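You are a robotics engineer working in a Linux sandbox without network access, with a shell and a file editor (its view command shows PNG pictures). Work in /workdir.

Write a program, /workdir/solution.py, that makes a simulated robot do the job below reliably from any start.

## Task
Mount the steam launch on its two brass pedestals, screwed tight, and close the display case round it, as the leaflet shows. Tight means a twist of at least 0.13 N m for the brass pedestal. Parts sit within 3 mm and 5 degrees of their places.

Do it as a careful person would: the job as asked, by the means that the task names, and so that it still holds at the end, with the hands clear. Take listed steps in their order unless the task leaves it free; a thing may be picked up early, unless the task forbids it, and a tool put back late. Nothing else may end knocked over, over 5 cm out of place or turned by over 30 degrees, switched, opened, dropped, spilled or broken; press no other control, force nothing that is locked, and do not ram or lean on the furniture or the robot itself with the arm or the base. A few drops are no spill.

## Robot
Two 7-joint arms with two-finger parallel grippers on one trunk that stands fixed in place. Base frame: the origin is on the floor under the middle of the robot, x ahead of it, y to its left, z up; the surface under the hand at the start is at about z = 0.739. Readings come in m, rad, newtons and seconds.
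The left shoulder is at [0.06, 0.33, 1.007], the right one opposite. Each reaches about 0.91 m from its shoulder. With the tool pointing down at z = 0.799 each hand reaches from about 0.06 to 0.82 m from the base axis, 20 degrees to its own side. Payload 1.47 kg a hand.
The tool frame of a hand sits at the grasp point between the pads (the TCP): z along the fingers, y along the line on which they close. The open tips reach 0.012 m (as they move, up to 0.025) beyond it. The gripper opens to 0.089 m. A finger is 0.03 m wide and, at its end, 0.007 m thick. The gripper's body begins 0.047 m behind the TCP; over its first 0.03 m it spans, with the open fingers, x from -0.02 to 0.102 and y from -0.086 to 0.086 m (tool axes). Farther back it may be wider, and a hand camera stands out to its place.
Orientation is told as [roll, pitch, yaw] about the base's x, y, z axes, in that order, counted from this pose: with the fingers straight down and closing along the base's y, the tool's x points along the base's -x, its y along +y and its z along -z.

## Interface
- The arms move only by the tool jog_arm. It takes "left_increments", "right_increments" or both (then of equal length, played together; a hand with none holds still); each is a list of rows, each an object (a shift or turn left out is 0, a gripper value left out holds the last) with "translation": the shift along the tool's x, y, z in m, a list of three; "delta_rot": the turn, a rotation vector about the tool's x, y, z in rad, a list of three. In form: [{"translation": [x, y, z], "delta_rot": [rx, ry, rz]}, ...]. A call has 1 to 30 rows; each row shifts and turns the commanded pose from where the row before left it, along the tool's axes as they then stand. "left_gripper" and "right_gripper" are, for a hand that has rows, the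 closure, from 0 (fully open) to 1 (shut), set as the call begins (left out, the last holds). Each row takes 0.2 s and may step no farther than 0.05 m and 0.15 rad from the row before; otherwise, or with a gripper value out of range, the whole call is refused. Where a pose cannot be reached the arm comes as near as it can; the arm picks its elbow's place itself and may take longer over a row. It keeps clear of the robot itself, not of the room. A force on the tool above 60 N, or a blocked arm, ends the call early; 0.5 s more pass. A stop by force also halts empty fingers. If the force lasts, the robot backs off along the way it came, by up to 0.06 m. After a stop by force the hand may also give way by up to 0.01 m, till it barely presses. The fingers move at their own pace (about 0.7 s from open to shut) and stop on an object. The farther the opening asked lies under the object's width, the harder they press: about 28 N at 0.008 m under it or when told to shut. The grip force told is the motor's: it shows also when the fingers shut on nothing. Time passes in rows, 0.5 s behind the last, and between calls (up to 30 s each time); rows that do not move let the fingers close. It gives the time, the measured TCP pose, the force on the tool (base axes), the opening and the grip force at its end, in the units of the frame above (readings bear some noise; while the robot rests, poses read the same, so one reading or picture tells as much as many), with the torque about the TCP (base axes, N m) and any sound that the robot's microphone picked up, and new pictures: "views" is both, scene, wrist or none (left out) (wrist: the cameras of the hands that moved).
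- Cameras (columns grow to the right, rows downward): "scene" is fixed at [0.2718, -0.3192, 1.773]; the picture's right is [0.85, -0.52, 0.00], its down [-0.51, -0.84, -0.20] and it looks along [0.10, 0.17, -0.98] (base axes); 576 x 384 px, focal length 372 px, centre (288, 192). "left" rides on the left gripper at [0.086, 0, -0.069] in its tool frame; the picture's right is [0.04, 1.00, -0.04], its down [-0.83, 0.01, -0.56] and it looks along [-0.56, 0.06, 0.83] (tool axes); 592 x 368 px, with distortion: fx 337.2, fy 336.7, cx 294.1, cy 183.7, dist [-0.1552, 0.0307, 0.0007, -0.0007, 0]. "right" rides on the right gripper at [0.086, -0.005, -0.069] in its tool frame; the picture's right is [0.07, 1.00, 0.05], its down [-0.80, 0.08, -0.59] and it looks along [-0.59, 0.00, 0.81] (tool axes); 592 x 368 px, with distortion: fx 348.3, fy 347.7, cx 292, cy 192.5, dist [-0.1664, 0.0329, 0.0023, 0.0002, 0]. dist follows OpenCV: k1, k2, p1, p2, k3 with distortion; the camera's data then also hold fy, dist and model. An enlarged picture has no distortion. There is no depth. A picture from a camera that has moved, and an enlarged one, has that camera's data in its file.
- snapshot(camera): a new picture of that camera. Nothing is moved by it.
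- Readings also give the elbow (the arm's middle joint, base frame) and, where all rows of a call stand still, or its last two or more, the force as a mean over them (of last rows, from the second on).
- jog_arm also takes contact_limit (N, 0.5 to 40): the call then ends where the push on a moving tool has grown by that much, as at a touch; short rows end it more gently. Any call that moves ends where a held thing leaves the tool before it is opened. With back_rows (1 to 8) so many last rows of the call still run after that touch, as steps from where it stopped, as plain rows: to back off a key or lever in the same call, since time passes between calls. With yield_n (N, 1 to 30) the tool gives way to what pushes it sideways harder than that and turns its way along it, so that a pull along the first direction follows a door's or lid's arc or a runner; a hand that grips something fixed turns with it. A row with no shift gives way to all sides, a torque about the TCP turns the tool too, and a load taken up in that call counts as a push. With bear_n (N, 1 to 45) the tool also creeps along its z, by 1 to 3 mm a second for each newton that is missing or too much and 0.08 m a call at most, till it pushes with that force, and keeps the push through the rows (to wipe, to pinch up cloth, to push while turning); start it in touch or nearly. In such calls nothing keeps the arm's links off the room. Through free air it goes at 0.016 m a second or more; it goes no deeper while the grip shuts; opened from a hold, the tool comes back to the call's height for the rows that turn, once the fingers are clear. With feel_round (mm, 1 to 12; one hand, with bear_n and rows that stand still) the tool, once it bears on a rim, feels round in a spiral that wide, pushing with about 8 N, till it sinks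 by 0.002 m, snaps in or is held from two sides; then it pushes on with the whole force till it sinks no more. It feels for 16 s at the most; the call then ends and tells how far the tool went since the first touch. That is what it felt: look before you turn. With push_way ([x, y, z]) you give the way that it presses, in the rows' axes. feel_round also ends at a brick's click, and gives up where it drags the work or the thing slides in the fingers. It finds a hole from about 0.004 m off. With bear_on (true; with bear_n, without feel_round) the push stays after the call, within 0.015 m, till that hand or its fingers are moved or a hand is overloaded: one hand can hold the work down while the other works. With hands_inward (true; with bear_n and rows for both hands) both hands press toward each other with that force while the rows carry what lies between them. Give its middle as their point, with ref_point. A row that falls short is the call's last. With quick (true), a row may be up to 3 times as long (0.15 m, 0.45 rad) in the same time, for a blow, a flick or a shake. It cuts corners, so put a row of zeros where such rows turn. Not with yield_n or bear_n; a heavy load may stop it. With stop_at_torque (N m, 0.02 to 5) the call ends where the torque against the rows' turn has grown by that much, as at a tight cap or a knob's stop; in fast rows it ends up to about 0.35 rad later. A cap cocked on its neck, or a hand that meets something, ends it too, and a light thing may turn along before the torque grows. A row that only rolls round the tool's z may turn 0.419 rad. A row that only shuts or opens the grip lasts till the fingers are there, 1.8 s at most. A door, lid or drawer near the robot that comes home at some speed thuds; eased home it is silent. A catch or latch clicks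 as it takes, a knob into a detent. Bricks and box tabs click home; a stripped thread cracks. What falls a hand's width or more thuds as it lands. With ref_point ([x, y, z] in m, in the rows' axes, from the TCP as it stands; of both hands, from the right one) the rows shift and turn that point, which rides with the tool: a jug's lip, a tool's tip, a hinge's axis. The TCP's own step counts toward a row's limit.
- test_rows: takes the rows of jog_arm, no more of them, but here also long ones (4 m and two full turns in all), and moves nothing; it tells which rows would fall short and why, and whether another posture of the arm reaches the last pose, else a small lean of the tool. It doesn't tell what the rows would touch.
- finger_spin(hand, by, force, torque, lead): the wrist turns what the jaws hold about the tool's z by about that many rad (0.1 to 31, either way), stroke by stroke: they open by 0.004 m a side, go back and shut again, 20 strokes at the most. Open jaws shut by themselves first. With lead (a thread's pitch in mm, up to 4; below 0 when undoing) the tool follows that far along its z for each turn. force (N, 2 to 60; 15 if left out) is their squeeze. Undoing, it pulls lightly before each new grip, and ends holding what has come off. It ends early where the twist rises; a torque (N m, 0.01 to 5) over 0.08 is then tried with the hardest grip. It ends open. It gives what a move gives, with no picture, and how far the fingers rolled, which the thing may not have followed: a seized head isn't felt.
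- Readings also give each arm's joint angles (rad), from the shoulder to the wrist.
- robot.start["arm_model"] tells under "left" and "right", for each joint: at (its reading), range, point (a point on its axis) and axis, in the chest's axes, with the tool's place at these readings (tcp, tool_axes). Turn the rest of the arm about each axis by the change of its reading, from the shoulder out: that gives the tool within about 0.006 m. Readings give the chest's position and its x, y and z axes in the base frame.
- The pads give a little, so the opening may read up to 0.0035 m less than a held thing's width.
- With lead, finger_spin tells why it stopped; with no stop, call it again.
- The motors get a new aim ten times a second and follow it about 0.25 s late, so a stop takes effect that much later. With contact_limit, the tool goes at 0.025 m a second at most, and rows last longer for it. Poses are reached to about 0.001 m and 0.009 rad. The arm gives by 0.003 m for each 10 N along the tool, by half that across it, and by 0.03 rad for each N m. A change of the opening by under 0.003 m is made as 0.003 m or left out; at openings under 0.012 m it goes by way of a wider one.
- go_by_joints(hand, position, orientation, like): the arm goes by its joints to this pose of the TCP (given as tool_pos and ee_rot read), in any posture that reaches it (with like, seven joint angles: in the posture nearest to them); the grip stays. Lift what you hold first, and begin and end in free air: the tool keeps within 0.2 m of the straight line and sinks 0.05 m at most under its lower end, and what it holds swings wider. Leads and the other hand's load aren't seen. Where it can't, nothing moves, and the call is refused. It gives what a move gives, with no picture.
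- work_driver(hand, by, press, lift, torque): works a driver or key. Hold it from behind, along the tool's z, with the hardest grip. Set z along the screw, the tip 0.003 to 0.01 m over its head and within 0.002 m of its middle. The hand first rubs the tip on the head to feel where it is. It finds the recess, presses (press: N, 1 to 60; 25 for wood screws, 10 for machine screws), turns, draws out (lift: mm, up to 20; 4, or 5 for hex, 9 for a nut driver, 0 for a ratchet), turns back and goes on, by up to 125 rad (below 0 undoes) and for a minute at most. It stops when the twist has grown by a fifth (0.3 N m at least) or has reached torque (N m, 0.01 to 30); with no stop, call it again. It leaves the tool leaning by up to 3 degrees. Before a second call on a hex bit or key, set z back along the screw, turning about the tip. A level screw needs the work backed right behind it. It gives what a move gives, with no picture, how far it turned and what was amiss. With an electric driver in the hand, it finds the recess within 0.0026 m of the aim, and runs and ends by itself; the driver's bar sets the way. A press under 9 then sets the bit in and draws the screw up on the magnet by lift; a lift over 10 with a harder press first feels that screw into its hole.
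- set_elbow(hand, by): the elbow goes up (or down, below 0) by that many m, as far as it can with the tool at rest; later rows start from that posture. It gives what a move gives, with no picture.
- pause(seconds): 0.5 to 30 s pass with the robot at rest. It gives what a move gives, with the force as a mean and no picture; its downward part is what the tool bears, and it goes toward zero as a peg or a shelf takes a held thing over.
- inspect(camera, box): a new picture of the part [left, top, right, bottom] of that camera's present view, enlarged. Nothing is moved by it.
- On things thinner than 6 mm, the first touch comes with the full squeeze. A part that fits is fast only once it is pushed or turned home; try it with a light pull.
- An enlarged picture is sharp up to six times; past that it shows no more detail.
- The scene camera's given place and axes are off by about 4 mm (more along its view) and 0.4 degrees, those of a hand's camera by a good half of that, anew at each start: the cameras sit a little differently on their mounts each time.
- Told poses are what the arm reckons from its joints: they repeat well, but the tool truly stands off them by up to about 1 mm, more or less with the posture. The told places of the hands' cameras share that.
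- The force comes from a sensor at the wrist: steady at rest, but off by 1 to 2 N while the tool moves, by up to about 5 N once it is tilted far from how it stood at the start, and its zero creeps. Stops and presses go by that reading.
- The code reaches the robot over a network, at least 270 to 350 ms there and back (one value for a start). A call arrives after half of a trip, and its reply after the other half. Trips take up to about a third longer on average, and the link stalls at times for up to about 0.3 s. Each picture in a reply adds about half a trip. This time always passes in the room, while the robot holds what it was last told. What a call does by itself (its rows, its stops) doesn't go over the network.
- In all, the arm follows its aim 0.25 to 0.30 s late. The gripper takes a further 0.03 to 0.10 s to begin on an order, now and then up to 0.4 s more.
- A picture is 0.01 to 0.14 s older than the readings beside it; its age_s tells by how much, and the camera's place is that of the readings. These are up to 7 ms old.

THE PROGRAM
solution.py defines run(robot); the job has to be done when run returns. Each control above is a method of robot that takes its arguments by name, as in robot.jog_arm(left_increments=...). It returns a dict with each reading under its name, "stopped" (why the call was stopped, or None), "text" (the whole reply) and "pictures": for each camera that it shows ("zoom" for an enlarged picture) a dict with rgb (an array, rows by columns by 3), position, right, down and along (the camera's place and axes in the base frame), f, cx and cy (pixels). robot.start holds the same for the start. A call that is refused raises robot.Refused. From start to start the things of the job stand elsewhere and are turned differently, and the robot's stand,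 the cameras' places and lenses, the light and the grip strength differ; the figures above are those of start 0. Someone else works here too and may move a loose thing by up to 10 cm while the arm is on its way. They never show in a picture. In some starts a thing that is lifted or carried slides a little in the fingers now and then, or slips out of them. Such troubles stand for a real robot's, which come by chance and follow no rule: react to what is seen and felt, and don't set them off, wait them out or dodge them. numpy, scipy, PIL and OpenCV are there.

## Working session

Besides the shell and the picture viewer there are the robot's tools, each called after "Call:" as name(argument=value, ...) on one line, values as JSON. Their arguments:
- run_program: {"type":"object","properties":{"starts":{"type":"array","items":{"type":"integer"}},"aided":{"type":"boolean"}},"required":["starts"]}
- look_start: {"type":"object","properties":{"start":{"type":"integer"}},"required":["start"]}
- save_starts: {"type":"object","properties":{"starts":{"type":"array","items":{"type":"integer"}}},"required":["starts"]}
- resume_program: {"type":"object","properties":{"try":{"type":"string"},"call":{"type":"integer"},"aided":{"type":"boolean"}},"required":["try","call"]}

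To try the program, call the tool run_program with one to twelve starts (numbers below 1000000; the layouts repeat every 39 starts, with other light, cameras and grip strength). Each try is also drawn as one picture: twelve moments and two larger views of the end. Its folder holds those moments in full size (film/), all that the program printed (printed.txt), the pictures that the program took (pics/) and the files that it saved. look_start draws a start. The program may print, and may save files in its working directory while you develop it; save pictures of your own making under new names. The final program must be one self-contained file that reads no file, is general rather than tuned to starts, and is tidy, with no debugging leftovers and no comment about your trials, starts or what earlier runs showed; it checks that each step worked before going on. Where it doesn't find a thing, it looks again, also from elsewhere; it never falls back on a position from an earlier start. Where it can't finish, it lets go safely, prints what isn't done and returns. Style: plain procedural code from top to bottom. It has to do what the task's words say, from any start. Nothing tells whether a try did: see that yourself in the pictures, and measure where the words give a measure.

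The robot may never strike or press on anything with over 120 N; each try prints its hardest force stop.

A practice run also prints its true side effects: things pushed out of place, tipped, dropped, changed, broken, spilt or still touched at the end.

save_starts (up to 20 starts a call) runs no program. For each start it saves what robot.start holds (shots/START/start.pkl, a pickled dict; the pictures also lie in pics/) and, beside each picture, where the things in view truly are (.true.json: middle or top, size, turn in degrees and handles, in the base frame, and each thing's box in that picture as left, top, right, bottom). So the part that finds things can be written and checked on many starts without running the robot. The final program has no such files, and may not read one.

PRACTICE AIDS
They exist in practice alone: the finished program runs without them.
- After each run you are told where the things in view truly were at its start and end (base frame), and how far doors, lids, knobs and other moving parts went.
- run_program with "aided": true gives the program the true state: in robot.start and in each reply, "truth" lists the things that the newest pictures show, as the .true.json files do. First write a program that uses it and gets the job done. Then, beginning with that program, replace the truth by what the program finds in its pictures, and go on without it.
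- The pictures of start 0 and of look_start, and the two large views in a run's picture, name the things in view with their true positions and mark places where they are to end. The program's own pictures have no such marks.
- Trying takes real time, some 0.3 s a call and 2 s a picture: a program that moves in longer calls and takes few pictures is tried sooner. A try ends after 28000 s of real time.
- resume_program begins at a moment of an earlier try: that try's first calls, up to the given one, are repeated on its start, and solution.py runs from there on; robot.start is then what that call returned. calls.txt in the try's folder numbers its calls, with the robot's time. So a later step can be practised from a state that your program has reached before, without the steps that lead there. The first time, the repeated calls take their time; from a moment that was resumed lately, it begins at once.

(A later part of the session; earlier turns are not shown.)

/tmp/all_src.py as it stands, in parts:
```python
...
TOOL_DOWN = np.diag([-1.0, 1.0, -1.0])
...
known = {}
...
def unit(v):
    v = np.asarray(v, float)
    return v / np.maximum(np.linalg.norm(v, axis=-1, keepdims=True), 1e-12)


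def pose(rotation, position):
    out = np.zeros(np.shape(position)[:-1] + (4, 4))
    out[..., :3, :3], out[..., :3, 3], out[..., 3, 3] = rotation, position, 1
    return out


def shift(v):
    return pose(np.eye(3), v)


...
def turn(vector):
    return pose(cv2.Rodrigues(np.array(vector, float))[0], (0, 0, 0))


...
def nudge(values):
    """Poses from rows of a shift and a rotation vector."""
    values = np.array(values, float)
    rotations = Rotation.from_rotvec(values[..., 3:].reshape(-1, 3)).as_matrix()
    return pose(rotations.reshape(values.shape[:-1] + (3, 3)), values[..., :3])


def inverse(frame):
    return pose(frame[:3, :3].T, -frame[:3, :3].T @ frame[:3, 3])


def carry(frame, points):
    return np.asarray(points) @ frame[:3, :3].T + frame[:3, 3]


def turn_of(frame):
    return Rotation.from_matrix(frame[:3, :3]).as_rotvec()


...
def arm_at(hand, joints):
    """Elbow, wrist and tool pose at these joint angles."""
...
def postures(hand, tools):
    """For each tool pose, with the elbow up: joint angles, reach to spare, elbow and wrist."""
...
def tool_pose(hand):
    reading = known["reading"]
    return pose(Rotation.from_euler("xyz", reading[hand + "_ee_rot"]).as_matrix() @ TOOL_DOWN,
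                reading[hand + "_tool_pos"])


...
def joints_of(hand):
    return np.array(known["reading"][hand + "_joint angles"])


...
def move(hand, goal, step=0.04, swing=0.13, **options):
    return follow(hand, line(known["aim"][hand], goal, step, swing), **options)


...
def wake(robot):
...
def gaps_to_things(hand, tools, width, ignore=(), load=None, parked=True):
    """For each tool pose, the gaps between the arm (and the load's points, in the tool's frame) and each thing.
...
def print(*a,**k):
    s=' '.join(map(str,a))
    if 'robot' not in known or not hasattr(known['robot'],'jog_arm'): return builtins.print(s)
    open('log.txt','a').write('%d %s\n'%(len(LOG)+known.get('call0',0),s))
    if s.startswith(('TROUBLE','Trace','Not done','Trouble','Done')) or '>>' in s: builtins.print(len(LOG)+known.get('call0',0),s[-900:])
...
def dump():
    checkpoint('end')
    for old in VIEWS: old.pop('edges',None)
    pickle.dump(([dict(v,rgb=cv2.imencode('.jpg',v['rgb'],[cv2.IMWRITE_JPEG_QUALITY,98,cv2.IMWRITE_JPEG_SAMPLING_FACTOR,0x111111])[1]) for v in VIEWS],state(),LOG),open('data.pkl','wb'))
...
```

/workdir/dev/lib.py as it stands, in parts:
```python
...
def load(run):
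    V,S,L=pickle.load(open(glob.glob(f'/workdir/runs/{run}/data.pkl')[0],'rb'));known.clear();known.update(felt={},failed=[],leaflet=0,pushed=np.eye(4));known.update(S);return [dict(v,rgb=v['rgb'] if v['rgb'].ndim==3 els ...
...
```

View /workdir/runs/054_start156/film.png

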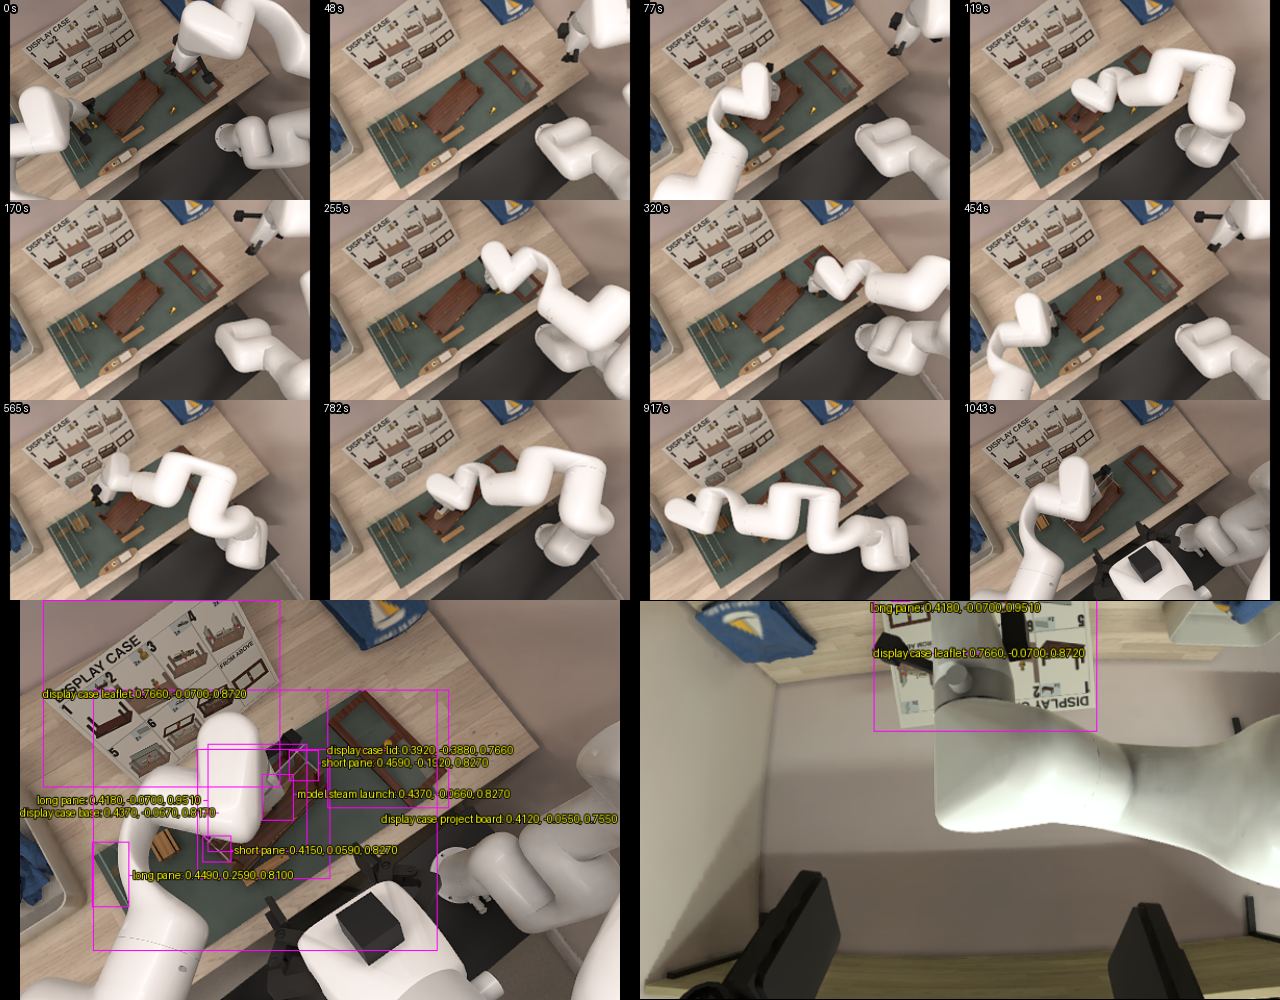

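```bash
cd /workdir/dev && grep -h -o "(row [0-9]*: [^;]*" ../runs/*/log.txt | sed 's/(row [0-9]*: //' | sort | uniq -c; grep -l "robot's body" ../runs/*/log.txt ../runs/*/printed.txt; ./r <<'E'
V,L=load('054_start156')
for i in (398,399,400):
    c,x,r=L[i]
    print(r['text'].split('\n')[-3:], r['stopped'])
T=tool_pose('right')
for i in (399,400):
  P=T.copy()
  for row in L[i][1]['right_increments'][:3]:
    P=P@nudge(row['translation']+row['delta_rot']); print(i+1,P[:3,3])
known['reading'].update(L[397][2]);P=tool_pose('right')
for k,row in enumerate(L[398][1]['right_increments']):
    P=P@nudge(row['translation']+row['delta_rot']); 
    if k>8: print(k+1,P[:3,3],postures('right',P)[3][0],gaps_to_things('right',P,.088,parked=False)[0,-3:])
known['reading'].update(L[398][2])
print(arm_at('right',joints_of('right'))[:2],arm_at('left',joints_of('left'))[:2], carry(T@known['mount']['right'],0*Z))
E
grep -h "  watch (" ../runs/05[0-4]*/log.txt | sed 's/.*array(\[//;s/\]))//' | awk -F, '{print $1,$2,$3}' | sort -n | head -20 | tr '\n' ';'
```

```text
      7 joint 7 at its end (1 is at the shoulder)
     20 the arm is stretched
      1 the arm would meet the other arm
      6 the arm would meet the robot's body
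../runs/054_start156/log.txt
../runs/018_start0/printed.txt
../runs/054_start156/printed.txt
["right joints allow a turn about the tool's z of: [0.0, -1.396]", 'chest position: [-0.0001, 0.0001, 1.007]', 'chest axes: [[1.0, 0.0, 0.0], [0.0, 1.0, 0.0], [0.0, 0.0, 1.0]]'] None
["right joints allow a turn about the tool's z of: [0.0, -1.396]", 'chest position: [-0.0001, 0.0001, 1.007]', 'chest axes: [[1.0, 0.0, 0.0], [0.0, 1.0, 0.0], [0.0, 0.0, 1.0]]'] None
["right joints allow a turn about the tool's z of: [0.0, -1.396]", 'chest position: [-0.0001, 0.0001, 1.007]', 'chest axes: [[1.0, 0.0, 0.0], [0.0, 1.0, 0.0], [0.0, 0.0, 1.0]]'] None
400 [ 0.2129 -0.0552  1.3763]
400 [ 0.2129 -0.0552  1.3919]
400 [ 0.2304 -0.0632  1.3919]
401 [ 0.2128 -0.0551  1.3763]
401 [ 0.2128 -0.0551  1.392 ]
401 [ 0.2306 -0.0626  1.392 ]
10 [ 0.2269 -0.0641  1.3456] [ 0.0305 -0.1307  1.4995] [0.2984 0.32   0.0318]
11 [ 0.2206 -0.0597  1.3456] [ 0.0246 -0.1321  1.4974] [0.3002 0.3204 0.0339]
12 [ 0.214  -0.0556  1.3456] [ 0.0185 -0.1337  1.4952] [0.2977 0.3213 0.0371]
13 [ 0.2074 -0.0515  1.3456] [ 0.0127 -0.1354  1.4931] [0.2929 0.3228 0.0411]
14 [ 0.2074 -0.0515  1.3081] [ 0.0161 -0.1361  1.4596] [0.266  0.2994 0.0212]
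15 [ 0.2074 -0.0515  1.2706] [ 0.0192 -0.1364  1.4257] [0.241  0.2779 0.0092]
16 [ 0.2074 -0.0515  1.2331] [ 0.0221 -0.1364  1.3917] [0.2158 0.2587 0.0095]
17 [ 0.2074 -0.0515  1.1956] [ 0.0249 -0.1361  1.3576] [0.1897 0.242  0.0222]
18 [ 0.2074 -0.0515  1.1581] [ 0.0278 -0.1356  1.3235] [0.1661 0.2267 0.0398]
19 [ 0.2074 -0.0515  1.1206] [ 0.0306 -0.1348  1.2895] [0.1455 0.21   0.0593]
(array([ 0.0525, -0.4189,  1.291 ]), array([ 0.0146, -0.1334,  1.4919])) (array([0.1397, 0.2539, 1.2835]), array([ 0.3679, -0.0111,  1.2522])) [ 0.1068 -0.0401  1.3219]
 0.21  -0.05   1.05;0.23  0.07  1.05; 0.27  -0.04   1.09; 0.28  -0.01   1.07; 0.28  -0.04   1.09;0.3   0.09  1.05; 0.31  -0.02   1.03; 0.32  -0.04   1.09; 0.32  -0.05   1.1 ; 0.33  -0.05   1.09;0.34  0.08  1.05; 0.35  -0.01   1.03; 0.36  -0.01   1.06; 0.36  -0.04   1.1 ; 0.36  -0.21   1.12;0.36  0.17  1.04; 0.37  -0.05   1.09; 0.37  -0.07   1.1 ; 0.38  -0.02   1.05;0.38  0.05  1.03;
```

```bash
cd /workdir/dev && grep -B3 -A2 "robot's body" ../runs/018_start0/printed.txt | cut -c1-240 | head -30; grep -B4 -A2 "meet the other arm" ../runs/*/log.txt | cut -c1-220; sed -n '/^SURROUNDINGS/,/^$/p' src/35_things.py; grep -n "def surroundings" -A14 src/*.py
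```

```text
0.25 -0.18 -0.4 0 [2.67 0.89] 0.3 every row is in reach
0.25 -0.18 -0.4 1.57 [2.67 0.89] 0.3 right hand would fall short: row 1 (row 1: joint 2, 7 at its end (1 is at the shoulder); short by 0.122 m and 
0.25 -0.18 -0.4 2.7 [2.67 0.89] 0.3 every row is in reach
0.25 -0.18 0.4 0 [ 2.91 -0.08] -3.0 right hand would fall short: row 1 (row 1: the arm would meet the robot's body; short by 0.058 m and 0.401 rad
0.25 -0.18 0.4 1.57 [ 2.91 -0.08] -3.0 right hand would fall short: row 1 (row 1: joint 2, 7 at its end (1 is at the shoulder); short by 0.161 m and 
0.25 -0.18 0.4 2.7 [ 2.91 -0.08] -3.0 right hand would fall short: row 1 (row 1: the arm would meet the robot's body; short by 0.062 m and 0.192 rad
0.22 -0.2 0 0 [3.17 0.53] -1.4 every row is in reach
0.22 -0.2 0 1.57 [3.17 0.53] -1.4 right hand would fall short: row 1 (row 1: joint 2, 7 at its end (1 is at the shoulder); short by 0.151 m and 
../runs/026_start2/log.txt-284    hunt base 0.18 [75. 73.  2.] 1.0
../runs/026_start2/log.txt-284 measure base right 0.68 err [  0.9  -2.2 -11.3] 1.0
../runs/026_start2/log.txt-284 TROUBLE the base has moved
../runs/026_start2/log.txt-284 == checkpoint t284 call 284 t 641.0
../runs/026_start2/log.txt:285    [285] >> left hand out of reach, approached as far as the arm can: row 13 (row 13: the arm would meet the other arm; short by 0.013 m and 0.0 rad)
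../runs/026_start2/log.txt-285 TROUBLE the left hand was stopped on its way
../runs/026_start2/log.txt-285 == checkpoint t285 call 285 t 645.9
SURROUNDINGS = surroundings_shape()
SHAPES = {"base": base_shape(), "pedestal": pedestal_shape(), "launch": launch_shape(), "lid": lid_shape(),
          "board": board_shape(),
          **{kind + part: [slab(length / 2, PANE_THICKNESS / 2, low, PANE_HEIGHT, "glass")]
             for kind, length in PANE_LENGTH.items() for part, low in (("", 0), (" rim", PANE_HEIGHT - 0.01))}}

src/35_things.py:70:def surroundings_shape():
src/35_things.py-71-    """Round the board: the table, the space in which the laundry may stand, the wall and the leaflet's space."""
src/35_things.py-72-    leaflet = [[(x, -340, z), (480, -340, z), (480, 340, z), (x, 340, z)] for x, z in ((LEAFLET, -12), (275, 260))]
src/35_things.py-73-    return [block((-260, 900), (-900, 900), (-60, -BOARD_THICKNESS), "table"),
src/35_things.py-74-            block((-100, 600), (395, 900), (-12, 90), "white"),
src/35_things.py-75-            block((-1000, 900), (-900, -WALL), (-60, 1200), "wall"), loft(leaflet, "white")]
src/35_things.py-76-
src/35_things.py-77-
src/35_things.py-78-SURROUNDINGS = surroundings_shape()
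src/35_things.py-79-SHAPES = {"base": base_shape(), "pedestal": pedestal_shape(), "launch": launch_shape(), "lid": lid_shape(),
src/35_things.py-80-          "board": board_shape(),
src/35_things.py-81-          **{kind + part: [slab(length / 2, PANE_THICKNESS / 2, low, PANE_HEIGHT, "glass")]
src/35_things.py-82-             for kind, length in PANE_LENGTH.items() for part, low in (("", 0), (" rim", PANE_HEIGHT - 0.01))}}
src/35_things.py-83-
src/35_things.py-84-
--
src/35_things.py:134:def surroundings():
src/35_things.py-135-    """The leaflet's space begins farther back once a part has been found lying in it."""
src/35_things.py-136-    return [(SURROUNDINGS[:-1], table_frame()), (SURROUNDINGS[-1:], table_frame() @ shift(known["leaflet"] * X))]
src/35_things.py-137-
src/35_things.py-138-
src/35_things.py-139-def in_base(x, y, z, yaw=0.0):
src/35_things.py-140-    return known["at"]["base"] @ shift(sized((x, y, z))) @ turn(yaw * Z)
src/35_things.py-141-
src/35_things.py-142-
src/35_things.py-143-def launch_goal():
src/35_things.py-144-    return in_base(0, 0, FLOOR + PEDESTAL_HEIGHT - KEEL)
src/35_things.py-145-
src/35_things.py-146-
src/35_things.py-147-def lid_goals():
src/35_things.py-148-    return [in_base(0, 0, POST_TOP - LID_REBATE, yaw) for yaw in (0, np.pi)]
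```

```bash
cd /workdir/dev && cat src/35_things.py | sed -n '95,200p'; cat src/70_find.py
```

```text
def sized(millimetres):
    return np.asarray(millimetres, float) * MM * known["size"]


def spot(frame, millimetres):
    """A point of a part, given in its nominal mm, in the base frame."""
    return carry(frame, sized(millimetres))


def place(frame, points):
    """Points of a shape, at the parts' present size, in the base frame."""
    return carry(frame, np.asarray(points) * known["size"])


def middle_of(name):
    corners = corners_of(name)
    return carry(known["at"][name], (corners.min(0) + corners.max(0)) / 2)


def things_but(*names, view=None):
    """Shapes and frames of the other things; with a view, what was held is where it was then."""
    frames = {**known["at"], **(view or {}).get("held", {})}
    return [(shape_of(name), frame) for name, frame in frames.items() if name not in names]




def clutter(name):
    """All that stands on the felt, but for this part."""
    return things_but(name, "board") + [(SHAPES["board"][1:], known["at"]["board"])]


def table_frame():
    """Where the board lay at first."""
    return inverse(known["pushed"]) @ known["at"]["board"]


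def surroundings():
    """The leaflet's space begins farther back once a part has been found lying in it."""
    return [(SURROUNDINGS[:-1], table_frame()), (SURROUNDINGS[-1:], table_frame() @ shift(known["leaflet"] * X))]


def in_base(x, y, z, yaw=0.0):
    return known["at"]["base"] @ shift(sized((x, y, z))) @ turn(yaw * Z)


def launch_goal():
    return in_base(0, 0, FLOOR + PEDESTAL_HEIGHT - KEEL)


def lid_goals():
    return [in_base(0, 0, POST_TOP - LID_REBATE, yaw) for yaw in (0, np.pi)]


def rack_slot(name):
    return known["at"]["board"] @ shift(sized(RACK[name]))


def rack_frames(name):
    """The ways in which a pane can stand in its slot of the rack; a short one also stands on its side."""
    half, height = sized((PANE_LENGTH[kind_of(name)] / 2, PANE_HEIGHT))
    on_side = [shift(half * Z) @ turn(side * np.pi / 2 * Y) @ shift(-height / 2 * Z) for side in (-1, 1)]
    return [rack_slot(name) @ turn(yaw * Z) @ way for way in [np.eye(4)] + on_side * ("short" in name)
            for yaw in (0, np.pi)]


def racked(name):
    slot = inverse(rack_slot(name))
    return abs(carry(slot, middle_of(name))[1]) < 0.005 and abs((slot @ known["at"][name])[1, 1]) > np.cos(0.06)


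def slot_frames(name, sides=(-1, 1)):
    """For each of the case's sides, the two ways round in which a pane can stand there."""
    if "short" in name:
        return [in_base(side * POST_X, 0, FLOOR, yaw) for side in sides for yaw in (np.pi / 2, -np.pi / 2)]
    return [in_base(0, side * POST_Y, FLOOR, yaw) for side in sides for yaw in (0, np.pi)]


def sits_at(name, goal):
    return np.all(np.less(apart(goal, known["at"][name]), (0.0028, 0.05)))


def slots_of(name):
    """The side of the case in whose grooves a pane stands, as a list: empty if there is none."""
    return [side for side in (-1, 1) if any(sits_at(name, frame) for frame in slot_frames(name, [side]))]




def twin_of(name):
    return next(part for part in PARTS if part != name and kind_of(part) == kind_of(name))


def free_sides(name):
    return [side for side in (-1, 1) if side not in slots_of(twin_of(name))]
# ---------------------------------------------------------------- finding the parts

def hunt_on_board(name, views, reach=1.0, yaws=(-3.5, 3.5), rolls=None, heights=None, pitch=0.0):
    """The frame in which a part most likely rests on or beside the board, within reach of where it was."""
    board = known["at"]["board"]
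    x, y, _ = carry(inverse(board), middle_of(name if name in known["at"] else "board"))
    roll = {"launch": 2.2, "pedestal": 1.85}.get(kind_of(name), 0)
    low, high = zip(np.clip((x - reach, x + reach), -0.25, 0.3), np.clip((y - reach, y + reach), -0.55, 0.45),
                    heights or ((-0.014, 0.026) if roll else (-0.002, 0.006)), yaws, (-pitch, pitch),
                    rolls or (-roll, roll))
    frame = hunt(name, views, board, low, high, 5000 if reach < 0.05 else 36000 if roll or pitch else 10000)
    if reach > 0.05: print("   hunt", name, round(known["score"], 2), mm(carry(inverse(board), frame[:3, 3])).round(), frame[2, 2].round(2))  # DEV
    if name == "base":
        frame[2, 3] = board[2, 3]
        frame = frame @ turn(np.pi * Z * (frame[:3, 0] @ known["at"].get(name, frame)[:3, 0] < 0))
    return frame


def look_round(hand, name, points, distance, slants, margin=None):
    """Pictures of the points from different sides; enlarged ones, if a margin is given."""
    ways, views = [], []
    for slant in slants:
        hand, way = go_to_see(hand, name, points, distance, slant, unlike=ways)
        ways.append(way)
        views.append(close_up(hand, points, margin) if margin else snapshot(hand))
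    return views


def nearer_hand(point):
    return "left" if point[1] > 0 else "right"


def find_board():
    """Look down from in front of both shoulders and find the board. Gives the pictures."""
    height = TABLE_HEIGHT + BOARD_THICKNESS * MM
    views = []
    bounds = (0.35, -0.25, TABLE_HEIGHT, -0.4, 0, 0), (0.65, 0.3, TABLE_HEIGHT, 0.4, 0, 0)
    known["at"]["board"] = shift((0.45, 0.1, height))
    for hand, side in zip(HANDS, (1, -1)):
        raise_elbow(hand, 0.02)
        travel(hand, viewing_pose(hand, np.array([0.54, side * 0.26, height]), np.pi, 0.15, 0.46), FULL_OPENING)
        views.append(snapshot(hand))
    board = hunt("board", views, np.eye(4), *bounds, 4000)
    known["at"]["board"], support = fit("board", board, views, 0.012, SLIDING, 0.03)
    print("board", rel(board, known["at"]["board"]), support, known["size"])  # DEV
    if support < 0.4:
        raise Trouble("the board is not to be found")
    return views


def overview(swerve=0.0):
    """A picture of each half of the board, from above."""
    board, views = known["at"]["board"], []
    for hand, side in zip(HANDS, (1, -1)):
        way = heading(-board[:3, 0]) + side * swerve
        point = spot(board, (-70 + 60 * abs(swerve), side * (130 + 60 * abs(swerve)), 0))
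        views.append(snapshot(go_to_see(hand, "board", point, 0.42, 0.2, ways=[way])[0]))
    return views


def place_roughly(names, views):
    for name in names:
        frames = [hunt_on_board(name, views)]
        if name in known["taken"] and name not in PEDESTALS:
            frames += [hunt_on_board(name, views, 0.15, rolls=rolls, heights=heights, pitch=0.6) for rolls, heights in
                       (((-3, 0.2), (-0.014, 0.05)), ((-0.2, 3), (-0.014, 0.05)), ((-0.5, 0.5), (0.05, 0.145)))]
        frame, support = frames[0], 0
        if name not in PEDESTALS:
            freedom = LOOSE if name == "launch" or name in known["taken"] else SLIDING
            frame, support = max((fit(name, one, views, 0.005, freedom) for one in frames), key=lambda found: found[1])
            print("   rough", name, round(support, 2), err(name, frame))  # DEV
        known["at"][name] = frame if support > 0.6 else frames[0]


def touch_floor(hand):
    """The height at which the base stands, as the finger tips find it on its floor; None if they can't get there."""
    floor = spot(known["at"]["base"], (0, 0, FLOOR))
    tools = [tips_at(floor + 0.008 * Z, -Z, level(yaw), 0) for yaw in np.arange(0, 6.2, 0.3)]
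    merit = merit_of(hand, tools, 0.03, rise=0.13) - 0.05 * effort(hand, tools)
    if merit.max() < -50:
        return None
    travel(hand, raised(tools[merit.argmax()], 0.13), 0)
    if not glance(hand, "base", (1e-6,) * 6):
        raise Trouble("the base has moved")
    glide(hand, raised(tools[merit.argmax()], 0.012))
    lower(hand, 0.035, 2.5)
    height = carry(tool_pose(hand), tip_length(0) * Z)[2] - sized(FLOOR)
    lift(hand, 0.13, 0.03)
    return height


def study_base(hand):
    """Look closely at the base and touch it. Gives its frame, the pictures and its height by touch."""
    before = known["at"]["base"]
    views = look_round(hand, "base", carry(before, outline_points("base")), 0.36, (0.4,), 0.005)
    for end in (1, -1):
        tops = spot(before, [(end * POST_X, side * POST_Y, POST_TOP) for side in (-1, 1)])
        views += look_round(hand, "base", tops, 0.17, (0.7, 0.3), 0.015)
    base, support = fit("base", before, views, 0.005, LEVEL, 0.02, [hand])
    print("calib", hand, round(support, 2), round(known["size"], 4), mm(known["fix"][hand]), rel(before, base))  # DEV
    if support < 0.7:
        raise Trouble("the base has moved")
    known["at"]["base"] = base
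    return base, views, touch_floor(hand)


def calibrate(near_hand):
    """Measure the base with both hands, and with it the parts' size and the hands' cameras."""
    studies = {hand: study_base(hand) for hand in (other(near_hand), near_hand)}
    for hand, (base, views, height) in studies.items():
        base[2, 3] = known["at"]["board"][2, 3] = height or studies[near_hand][2] or base[2, 3]
        known["at"]["base"] = fit("base", base, views, 0.002, SLIDING, 0.02, [hand])[0]
        print("touch", height, round(known["size"], 4), mm(known["fix"][hand]), err("base", known["at"]["base"]))  # DEV


def find_plate(hand):
    """Turn the base's frame so that the name plate lies on its -y side."""
    base = known["at"]["base"]
    if base[0, 1] < 0:
        base = base @ turn(np.pi * Z)
    plate, wood = (spot(base, [(i * x, -61, z) for x in xs for i in (-1, 1) for z in (13, 15, 17)])
                   for xs in (range(2, 36, 3), range(60, 110, 4)))
    hand, _ = go_to_see(hand, "name plate", plate - 0.003 * base[:3, 1], 0.22, 0.8, ways=[heading(base[:3, 1])])
    view = close_up(hand, wood)
    redness = tints(view)[..., 0]
    contrast = np.median(sample(redness, project(view, wood))) - np.median(sample(redness, project(view, plate)))
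    print("plate", contrast)  # DEV
    known["at"]["base"] = base if contrast > 0.12 else base @ turn(np.pi * Z)


def find_panes():
    """Measure the panes that have not been out of the rack, and by them where its slots are."""
    board, views = known["at"]["board"], []
    for way, slant in ((0.6, 0.4), (1.57, 0.5), (2.6, 0.4)):
        hand, _ = go_to_see("left", "rack", spot(board, (20, 250, 70)), 0.3, slant, ways=[way + heading(board[:3, 0])])
        views.append(snapshot(hand))
    offsets = []
    for name in [name for name in RACK if name not in known["taken"]]:
        known["at"][name] = hunt_pane(name, views, rack_slot(name)[:3, 3], seeds_about(name, rack_slot(name)))[0]
        offsets.append(carry(inverse(rack_slot(name)), middle_of(name))[1])
        print("  ", name, max(known["scores"], key=sum), err(name, known["at"][name]))  # DEV
    known["at"]["board"] = board @ shift(np.clip(np.median(offsets or 0), -0.004, 0.004) * Y)
    print("   rack", mm(offsets), [bool(racked(name)) for name in RACK])  # DEV


def fit_board(views, near):
    """The best of the fits from all round a frame: the rack's edges repeat, so a single one may go astray."""
    starts = [near @ shift(0.012 * np.array([x, y, 0])) for x in range(-1, 2) for y in range(-4, 5)]
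    return max((fit("board", frame, views, 0.006, SLIDING) for frame in starts), key=lambda found: found[1])


def check_board():
    """See whether the board has been pushed, with all that stands on it."""
    before, views = known["at"]["board"], overview()
    bounds = [(0.1 * end, 0.1 * end, -sized(BOARD_THICKNESS), 0.2 * end, 0, 0) for end in (-1, 1)]
    old = fit("board", before, views, 0.006, SLIDING)
    new = fit_board(views, hunt("board", views, before, *bounds, 4000))
    board, support = new if new[1] > old[1] + 0.05 else old
    print("   board", round(old[1], 2), round(new[1], 2), rel(before, board))  # DEV
    if support > 0.5 and np.dot(apart(before, board), (1, 0.2)) > 0.009:
        push = board @ inverse(before)
        known["pushed"] = push @ known["pushed"]
        for frames in (known["at"], known["taken"]):
            frames.update({name: push @ frame for name, frame in frames.items()})
        known["at"].update({name: rack_slot(name) for name in RACK if name not in known["taken"]})
        place_roughly(["base"], views)
        find("base")
        find_panes()


def search_pane(name, near):
    """Look all round a point for a pane. Gives its likely frames: in the case, fallen in any way, flat on the felt."""
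    views = look_round(nearer_hand(near), name, near, 0.38, (0.2, 0.55, 0.55, 0.55))
    base, support = fit("base", known["at"]["base"], views, 0.003, SLIDING)
    if support > 0.6:
        known["at"]["base"] = base
    maps = edge_maps(name, views)
    for frame in slot_frames(name, free_sides(name))[::2]:
        if edge_scores(pane_outlines(name, frame), views, maps, 20)[2] > 0.5:
            return [frame]
    home = known["taken"].get(name, rack_slot(name))
    found = [hunt_pane(name, views, near, seeds_about(name, home), seeds_on_lines(name, views, maps, near)),
             hunt_pane(name, views, near, seeds_on_felt(name))]
    print("   search", [(round(float(s), 2), round(float(e), 2), err(name, f)) for f, s, e in found])  # DEV
    return [one[0] for one in sorted(found, key=lambda one: -sum(one[1:]))]


def survey():
    """Find all parts, and correct the hands' cameras."""
    known["lost"].clear()
    views = find_board() + overview()
    known["at"]["board"] = fit("board", known["at"]["board"], views, 0.008, LEVEL, 0.03)[0]
    place_roughly(("base", "lid", "launch"), views)
    known["at"]["base"] = fit("base", known["at"]["base"], views, 0.006, LEVEL, 0.02)[0]
    known["at"].update({name: rack_slot(name) for name in RACK})
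    hand = nearer_hand(middle_of("base"))
    calibrate(hand)
    known["at"]["board"], support = fit_board(views, known["at"]["board"])
    print("board", round(support, 2), err("board", known["at"]["board"]))  # DEV
    if support < 0.7:
        raise Trouble("the board does not lie where it seemed to")
    known["at"].update({name: rack_slot(name) for name in RACK})
    place_roughly(("lid", "launch", *PEDESTALS), views)
    find_plate(hand)
    find_panes()


def guesses(name, views):
    """Frames from which to start fitting a part: as it was, or going by its colours near there."""
    yield known["at"][name]
    if name in PEDESTALS:
        standing = [(0, (0, 0.05), (0, 0.002)), (0, (0, 0.05)), (0, (3.09, 3.14))]
        for yaw, *bounds in [*standing, *product(np.arange(4) * np.pi / 2, [(1.3, 1.85)])]:
            frame = hunt_on_board(name, views, 0.025, (yaw, yaw + np.pi / 2), *bounds)
            yield from (frame @ turn(spin * Z) for spin in np.arange(3) * FLAT / 3)
    else:
        yield from (hunt_on_board(name, views, 0.025, (yaw, yaw + 3.5)) for yaw in (0, 2, 4))


def agreement(name, frame, views):
    """The share of a part's edges that the views show, each view being allowed a small error of its own."""
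    return np.mean([fit(name, frame, [view], MM, (MM,) * 3 + (0.01,) * 3)[1] for view in views])


def unsunk(name, frame):
    """A part that seems to lie a little within the felt or the table lies on it."""
    ground = [(SHAPES["board"][:1], known["at"]["board"]), (SURROUNDINGS[:1], table_frame())]
    sunk = -distance_to(carry(frame, corners_of(name)), ground).min()
    return raised(frame, np.clip(sunk - 0.7 * MM, 0, 1.5 * MM))


def measure(hand, name):
    """Look at a loose part from two sides. True if it is near where it was thought to be."""
    distance = {"pedestal": 0.17, "launch": 0.24}.get(kind_of(name), 0.3)
    views = look_round(hand, name, carry(known["at"][name], outline_points(name)), distance, (0.3, 0.6), 0.02)
    if name in RACK:
        frame, support, clearness = hunt_pane(name, views, middle_of(name), seeds_about(name, known["at"][name]))
        fits = [(bedded(name, frame), support + max(0, clearness - 0.5))]
    elif name in PEDESTALS:
        fits = [fit(name, frame, views, 0.0015, LOOSE) for frame in guesses(name, views)]
        fits = [(frame, max(support, 0.25 * support + 0.75 * agreement(name, frame, views))) for frame, support in fits]
    else:
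        fits = [fit(name, frame, views, 0.004, SLIDING if name == "base" else LOOSE) for frame in guesses(name, views)]
    frame, support = max(fits, key=lambda found: found[1])
    print("measure", name, hand, round(support, 2), err(name, frame), frame[2, 2].round(3))  # DEV
    if seen := support > (0.7 if name in RACK else 0.64):
        known["at"][name] = unsunk(name, frame) if name in PEDESTALS else frame
        rear = carry(inverse(table_frame()) @ frame, corners_of(name))[:, 0].max()
        known["leaflet"] = np.clip(rear + 0.006 - sized(LEAFLET), known["leaflet"], 0.1)
    return seen


def sightings(name):
    """Frames in which a part may be: where it was, unless it is lost, then what searches from ever other sides find."""
    before, near = known["at"][name], np.r_[middle_of(name)[:2], known["at"]["board"][2, 3] + 0.03]
    way_back = (known["taken"].get(name, before)[:3, 3] - near) * (1, 1, 0)
    if name not in known["lost"]:
        known["lost"].add(name)
        yield before
    for share, stray in ((0.35, 0), (0.8, 0.04), (0, 0.1)):
        known["at"][name] = before
        if name in RACK:
            yield from search_pane(name, near + share * way_back + stray * level(CHANCE.uniform(0, 2 * np.pi)))
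        else:
            place_roughly([name], overview(CHANCE.uniform(-0.3, 0.3)) + overview(CHANCE.uniform(0.8, 1.5)))
            yield known["at"][name]
    known["at"][name] = before


def find(name, hand=None):
    """Measure a loose part; if it is no longer where it was, search for it."""
    for frame in sightings(name):
        known["at"][name] = frame
        if (name in RACK and slots_of(name)) or measure(hand or nearer_hand(middle_of(name)), name):
            known["lost"].remove(name)
            return
        hand = None
    raise Trouble(f"the {name} is not to be found")


def glance(hand, name, *freedoms, least=0.5):
    """From where the hand is, check and correct a part's frame. False if the part isn't there.

    A later freedom counts only if it accounts for clearly more edges than the one before.
    """
    view = close_up(hand, carry(known["at"][name], outline_points(name)))
    fits = [fit(name, known["at"][name], [view], 0.002, freedom) for freedom in freedoms]
    frame, support = fits[np.argmax([found[1] - 0.15 * i for i, found in enumerate(fits)])]
    print("   glance", name, [round(float(f[1]), 2) for f in fits], rel(known["at"][name], frame), err(name, frame))  # DEV
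    if support > least:
        known["at"][name] = frame
    return support > least
```

```bash
cd /workdir/dev && cat mk.sh && cat > exp_body.py <<'E'
def run(robot):
    import re
    wake(robot)
    out=[]
    for hand,side in (('right',-1),):
        start=tool_pose(hand)
        # park left out of the way
        move('left',shift((0.3,0.55,1.1))@pose(TOOL_DOWN,(0,0,0)))
        for z in (0.85,0.95,1.05,1.15,1.25,1.35,1.45,1.55,1.65):
            for way,pts in ((np.array([0,1.,0]),[(x,-0.15) for x in (-0.16,-0.08,0,0.08,0.16)]),(unit((-1,1,0)),[(0.2+d,-0.2+d) for d in (-0.05,0,0.05,0.1)])):
                for x,y in pts:
                    along=unit(way+ (z-1.35)*2*Z)
                    best=None
                    for roll in np.arange(0,6.2,0.5):
                        ac=unit(np.cross(along,Z))
                        T=pose(np.transpose([np.cross(ac,along),ac,along]),(x,y,z))@turn(roll*Z)
                        e=-abs(postures(hand,T)[0][0,6])
                        if best is None or e>best[0]: best=(e,T)
                    T=best[1]
                    j0,j1=joints_of(hand),postures(hand,T)[0][0]
                    path=[arm_at(hand,j)[2] for j in np.linspace(j0,j1,9)[1:-1]]+[shift(way*d)@T for d in np.arange(0,0.41,0.02)]
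                    rows=[];P=start
                    for G in path:
                        s=inverse(P)@G;P=G;rows.append({'translation':s[:3,3].tolist(),'delta_rot':turn_of(s).tolist()})
                    try: r=robot.test_rows(**{hand+'_increments':rows})['text']
                    except robot.Refused as e: r='refused '+str(e)
                    out.append((path,r))
    pickle.dump(out,open('probe.pkl','wb'))
E
./mk.sh exp_body.py
```

```text
#!/bin/bash
cd /workdir/dev; cat $(ls src/*.py | grep -v 99_) devtail.py "$@" > ../solution.py; python3 -m py_compile ../solution.py
```

Call:
run_program(starts=[156], aided=true)

```text
start 156: the program ran to its end; ended at 30 s after 82 calls; force stops 0; side effects: none; picture: runs/055_start156/film.png
truly, at the start (base frame, m): display case base middle [0.437, -0.066, 0.817], turned -80.0 degrees; model steam launch middle [0.271, 0.125, 0.789], turned 87.0 degrees; display case lid middle [0.392, -0.388, 0.766], turned 6.0 degrees; long pane middle [0.449, 0.26, 0.81], turned -3.0 degrees; short pane middle [0.511, 0.176, 0.81], turned -3.0 degrees; long pane middle [0.447, 0.226, 0.81], turned -3.0 degrees; short pane middle [0.509, 0.142, 0.81], turned -3.0 degrees; brass pedestal middle [0.466, 0.12, 0.763], turned 97.0 degrees; brass pedestal middle [0.308, -0.197, 0.763], turned 23.0 degrees; display case project board middle [0.412, -0.054, 0.755], turned -93.0 degrees; display case leaflet middle [0.766, -0.07, 0.872], turned -85.0 degrees
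truly, at the end (base frame, m): display case base middle [0.437, -0.066, 0.817], turned -80.0 degrees; model steam launch middle [0.271, 0.125, 0.789], turned 87.0 degrees; display case lid middle [0.392, -0.388, 0.766], turned 6.0 degrees; long pane middle [0.449, 0.26, 0.81], turned -3.0 degrees; short pane middle [0.511, 0.176, 0.81], turned -3.0 degrees; long pane middle [0.447, 0.226, 0.81], turned -3.0 degrees; short pane middle [0.509, 0.142, 0.81], turned -3.0 degrees; brass pedestal middle [0.466, 0.12, 0.763], turned 97.0 degrees; brass pedestal middle [0.308, -0.197, 0.763], turned 23.0 degrees; display case project board middle [0.412, -0.054, 0.755], turned -93.0 degrees
```

```bash
cd /workdir/dev && ./r <<'E'
import re
O=pickle.load(open('/workdir/runs/055_start156/probe.pkl','rb'))
print(O[20][1][:700])
for path,r in O:
    m=re.findall(r'row (\d+): ([^;]*); short by ([\d.]+)',r)
    print(path[7][:3,3].round(2),[(path[int(a)-1][:3,3].round(2).tolist(),b[-12:],c) for a,b,c in m[:1]], 'BODY' if 'body' in r else '')
E
```

```text
right hand would fall short: row 23, 24, 25, 26, 27, 28 (row 23: the arm would meet the robot's body; short by 0.009 m and 0.0 rad; no clear posture reaches the last pose from here; it does with the tool turned by [-0.489, -0.087, -0.157] rad about the base axes)
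[-0.16 -0.15  0.85] [([-0.04, -0.02, 0.92], "robot's body", '0.05')] BODY
[-0.08 -0.15  0.85] [([-0.04, -0.12, 0.88], 'he shoulder)', '0.009')] 
[ 0.   -0.15  0.85] [([-0.05, -0.0, 1.09], "robot's body", '0.038')] BODY
[ 0.08 -0.15  0.85] [([0.26, -0.39, 0.84], "robot's body", '0.052')] BODY
[ 0.16 -0.15  0.85] [([0.14, -0.2, 0.9], "robot's body", '0.012')] BODY
[ 0.15 -0.25  0.85] [([0.14, -0.24, 0.85], "robot's body", '0.004')] BODY
[ 0.2  -0.2   0.85] [([-0.05, 0.05, 0.85], "robot's body", '0.017')] BODY
[ 0.25 -0.15  0.85] [] 
[ 0.3  -0.1   0.85] [] 
[-0.16 -0.15  0.95] [([-0.04, -0.05, 0.98], "robot's body", '0.017')] BODY
[-0.08 -0.15  0.95] [([-0.08, -0.05, 0.95], "robot's body", '0.02')] BODY
[ 0.   -0.15  0.95] [([0.08, -0.11, 1.05], "robot's body", '0.027')] BODY
[ 0.08 -0.15  0.95] [([0.19, -0.12, 1.02], 'he shoulder)', '0.096')] 
[ 0.16 -0.15  0.95] [([0.13, -0.16, 0.98], "robot's body", '0.011')] BODY
[ 0.15 -0.25  0.95] [([0.12, -0.22, 0.95], "robot's body", '0.01')] BODY
[ 0.2  -0.2   0.95] [([-0.05, 0.05, 0.95], "robot's body", '0.022')] BODY
[ 0.25 -0.15  0.95] [] 
[ 0.3  -0.1   0.95] [] 
[-0.16 -0.15  1.05] [([-0.16, 0.03, 1.05], "robot's body", '0.005')] BODY
[-0.08 -0.15  1.05] [([-0.08, -0.05, 1.05], "robot's body", '0.016')] BODY
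[ 0.   -0.15  1.05] [([0.0, 0.15, 1.05], "robot's body", '0.009')] BODY
[ 0.08 -0.15  1.05] [([0.08, -0.15, 1.05], "robot's body", '0.064')] BODY
[ 0.16 -0.15  1.05] [] 
[ 0.15 -0.25  1.05] [([0.11, -0.21, 1.05], "robot's body", '0.019')] BODY
[ 0.2  -0.2   1.05] [([-0.04, 0.04, 1.05], "robot's body", '0.004')] BODY
[ 0.25 -0.15  1.05] [] 
[ 0.3  -0.1   1.05] [] 
[-0.16 -0.15  1.15] [([-0.16, 0.05, 1.15], "robot's body", '0.015')] BODY
[-0.08 -0.15  1.15] [([-0.08, -0.05, 1.15], "robot's body", '0.01')] BODY
[ 0.   -0.15  1.15] [([0.0, 0.17, 1.15], "robot's body", '0.014')] BODY
[ 0.08 -0.15  1.15] [] 
[ 0.16 -0.15  1.15] [] 
[ 0.15 -0.25  1.15] [([-0.09, -0.01, 1.15], "robot's body", '0.023')] BODY
[ 0.2  -0.2   1.15] [([-0.04, 0.04, 1.15], "robot's body", '0.01')] BODY
[ 0.25 -0.15  1.15] [] 
[ 0.3  -0.1   1.15] [] 
[-0.16 -0.15  1.25] [([-0.16, 0.05, 1.25], "robot's body", '0.005')] BODY
[-0.08 -0.15  1.25] [([-0.08, -0.03, 1.25], "robot's body", '0.022')] BODY
[ 0.   -0.15  1.25] [([0.0, -0.15, 1.25], 'he shoulder)', '0.03')] 
[ 0.08 -0.15  1.25] [] 
[ 0.16 -0.15  1.25] [] 
[ 0.15 -0.25  1.25] [([-0.09, -0.01, 1.25], "robot's body", '0.012')] BODY
[ 0.2  -0.2   1.25] [] 
[ 0.25 -0.15  1.25] [] 
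[ 0.3  -0.1   1.25] [] 
[-0.16 -0.15  1.35] [([-0.16, -0.01, 1.35], "robot's body", '0.009')] BODY
[-0.08 -0.15  1.35] [([-0.08, -0.03, 1.35], "robot's body", '0.014')] BODY
[ 0.   -0.15  1.35] [([0.0, 0.05, 1.35], "robot's body", '0.006')] BODY
[ 0.08 -0.15  1.35] [] 
[ 0.16 -0.15  1.35] [] 
[ 0.15 -0.25  1.35] [([-0.08, -0.02, 1.35], "robot's body", '0.007')] BODY
[ 0.2  -0.2   1.35] [] 
[ 0.25 -0.15  1.35] [] 
[ 0.3  -0.1   1.35] [] 
[-0.16 -0.15  1.45] [([-0.16, 0.05, 1.45], "robot's body", '0.005')] BODY
[-0.08 -0.15  1.45] [([-0.08, -0.09, 1.45], "robot's body", '0.02')] BODY
[ 0.   -0.15  1.45] [([0.0, -0.03, 1.45], "robot's body", '0.005')] BODY
[ 0.08 -0.15  1.45] [([0.08, 0.17, 1.45], "robot's body", '0.022')] BODY
[ 0.16 -0.15  1.45] [] 
[ 0.15 -0.25  1.45] [([-0.03, -0.07, 1.45], "robot's body", '0.019')] BODY
[ 0.2  -0.2   1.45] [([-0.01, 0.01, 1.45], "robot's body", '0.011')] BODY
[ 0.25 -0.15  1.45] [([-0.03, 0.13, 1.45], "robot's body", '0.014')] BODY
[ 0.3  -0.1   1.45] [] 
[-0.16 -0.15  1.55] [([-0.16, -0.03, 1.55], "robot's body", '0.01')] BODY
[-0.08 -0.15  1.55] [([-0.08, -0.11, 1.55], "robot's body", '0.023')] BODY
[ 0.   -0.15  1.55] [([0.0, -0.07, 1.55], "robot's body", '0.01')] BODY
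[ 0.08 -0.15  1.55] [] 
[ 0.16 -0.15  1.55] [] 
[ 0.15 -0.25  1.55] [([-0.03, -0.07, 1.55], "robot's body", '0.016')] BODY
[ 0.2  -0.2   1.55] [([0.0, -0.0, 1.55], "robot's body", '0.011')] BODY
[ 0.25 -0.15  1.55] [([-0.02, 0.12, 1.55], "robot's body", '0.004')] BODY
[ 0.3  -0.1   1.55] [] 
[-0.16 -0.15  1.65] [([-0.16, -0.03, 1.65], "robot's body", '0.009')] BODY
[-0.08 -0.15  1.65] [([-0.08, -0.07, 1.65], "robot's body", '0.009')] BODY
[ 0.   -0.15  1.65] [([-0.09, 0.04, 1.47], "robot's body", '0.131')] BODY
[ 0.08 -0.15  1.65] [] 
[ 0.16 -0.15  1.65] [] 
[ 0.15 -0.25  1.65] [([-0.08, -0.02, 1.65], "robot's body", '0.009')] BODY
[ 0.2  -0.2   1.65] [([-0.07, 0.07, 1.65], "robot's body", '0.021')] BODY
[ 0.25 -0.15  1.65] [] 
[ 0.3  -0.1   1.65] [] 
```

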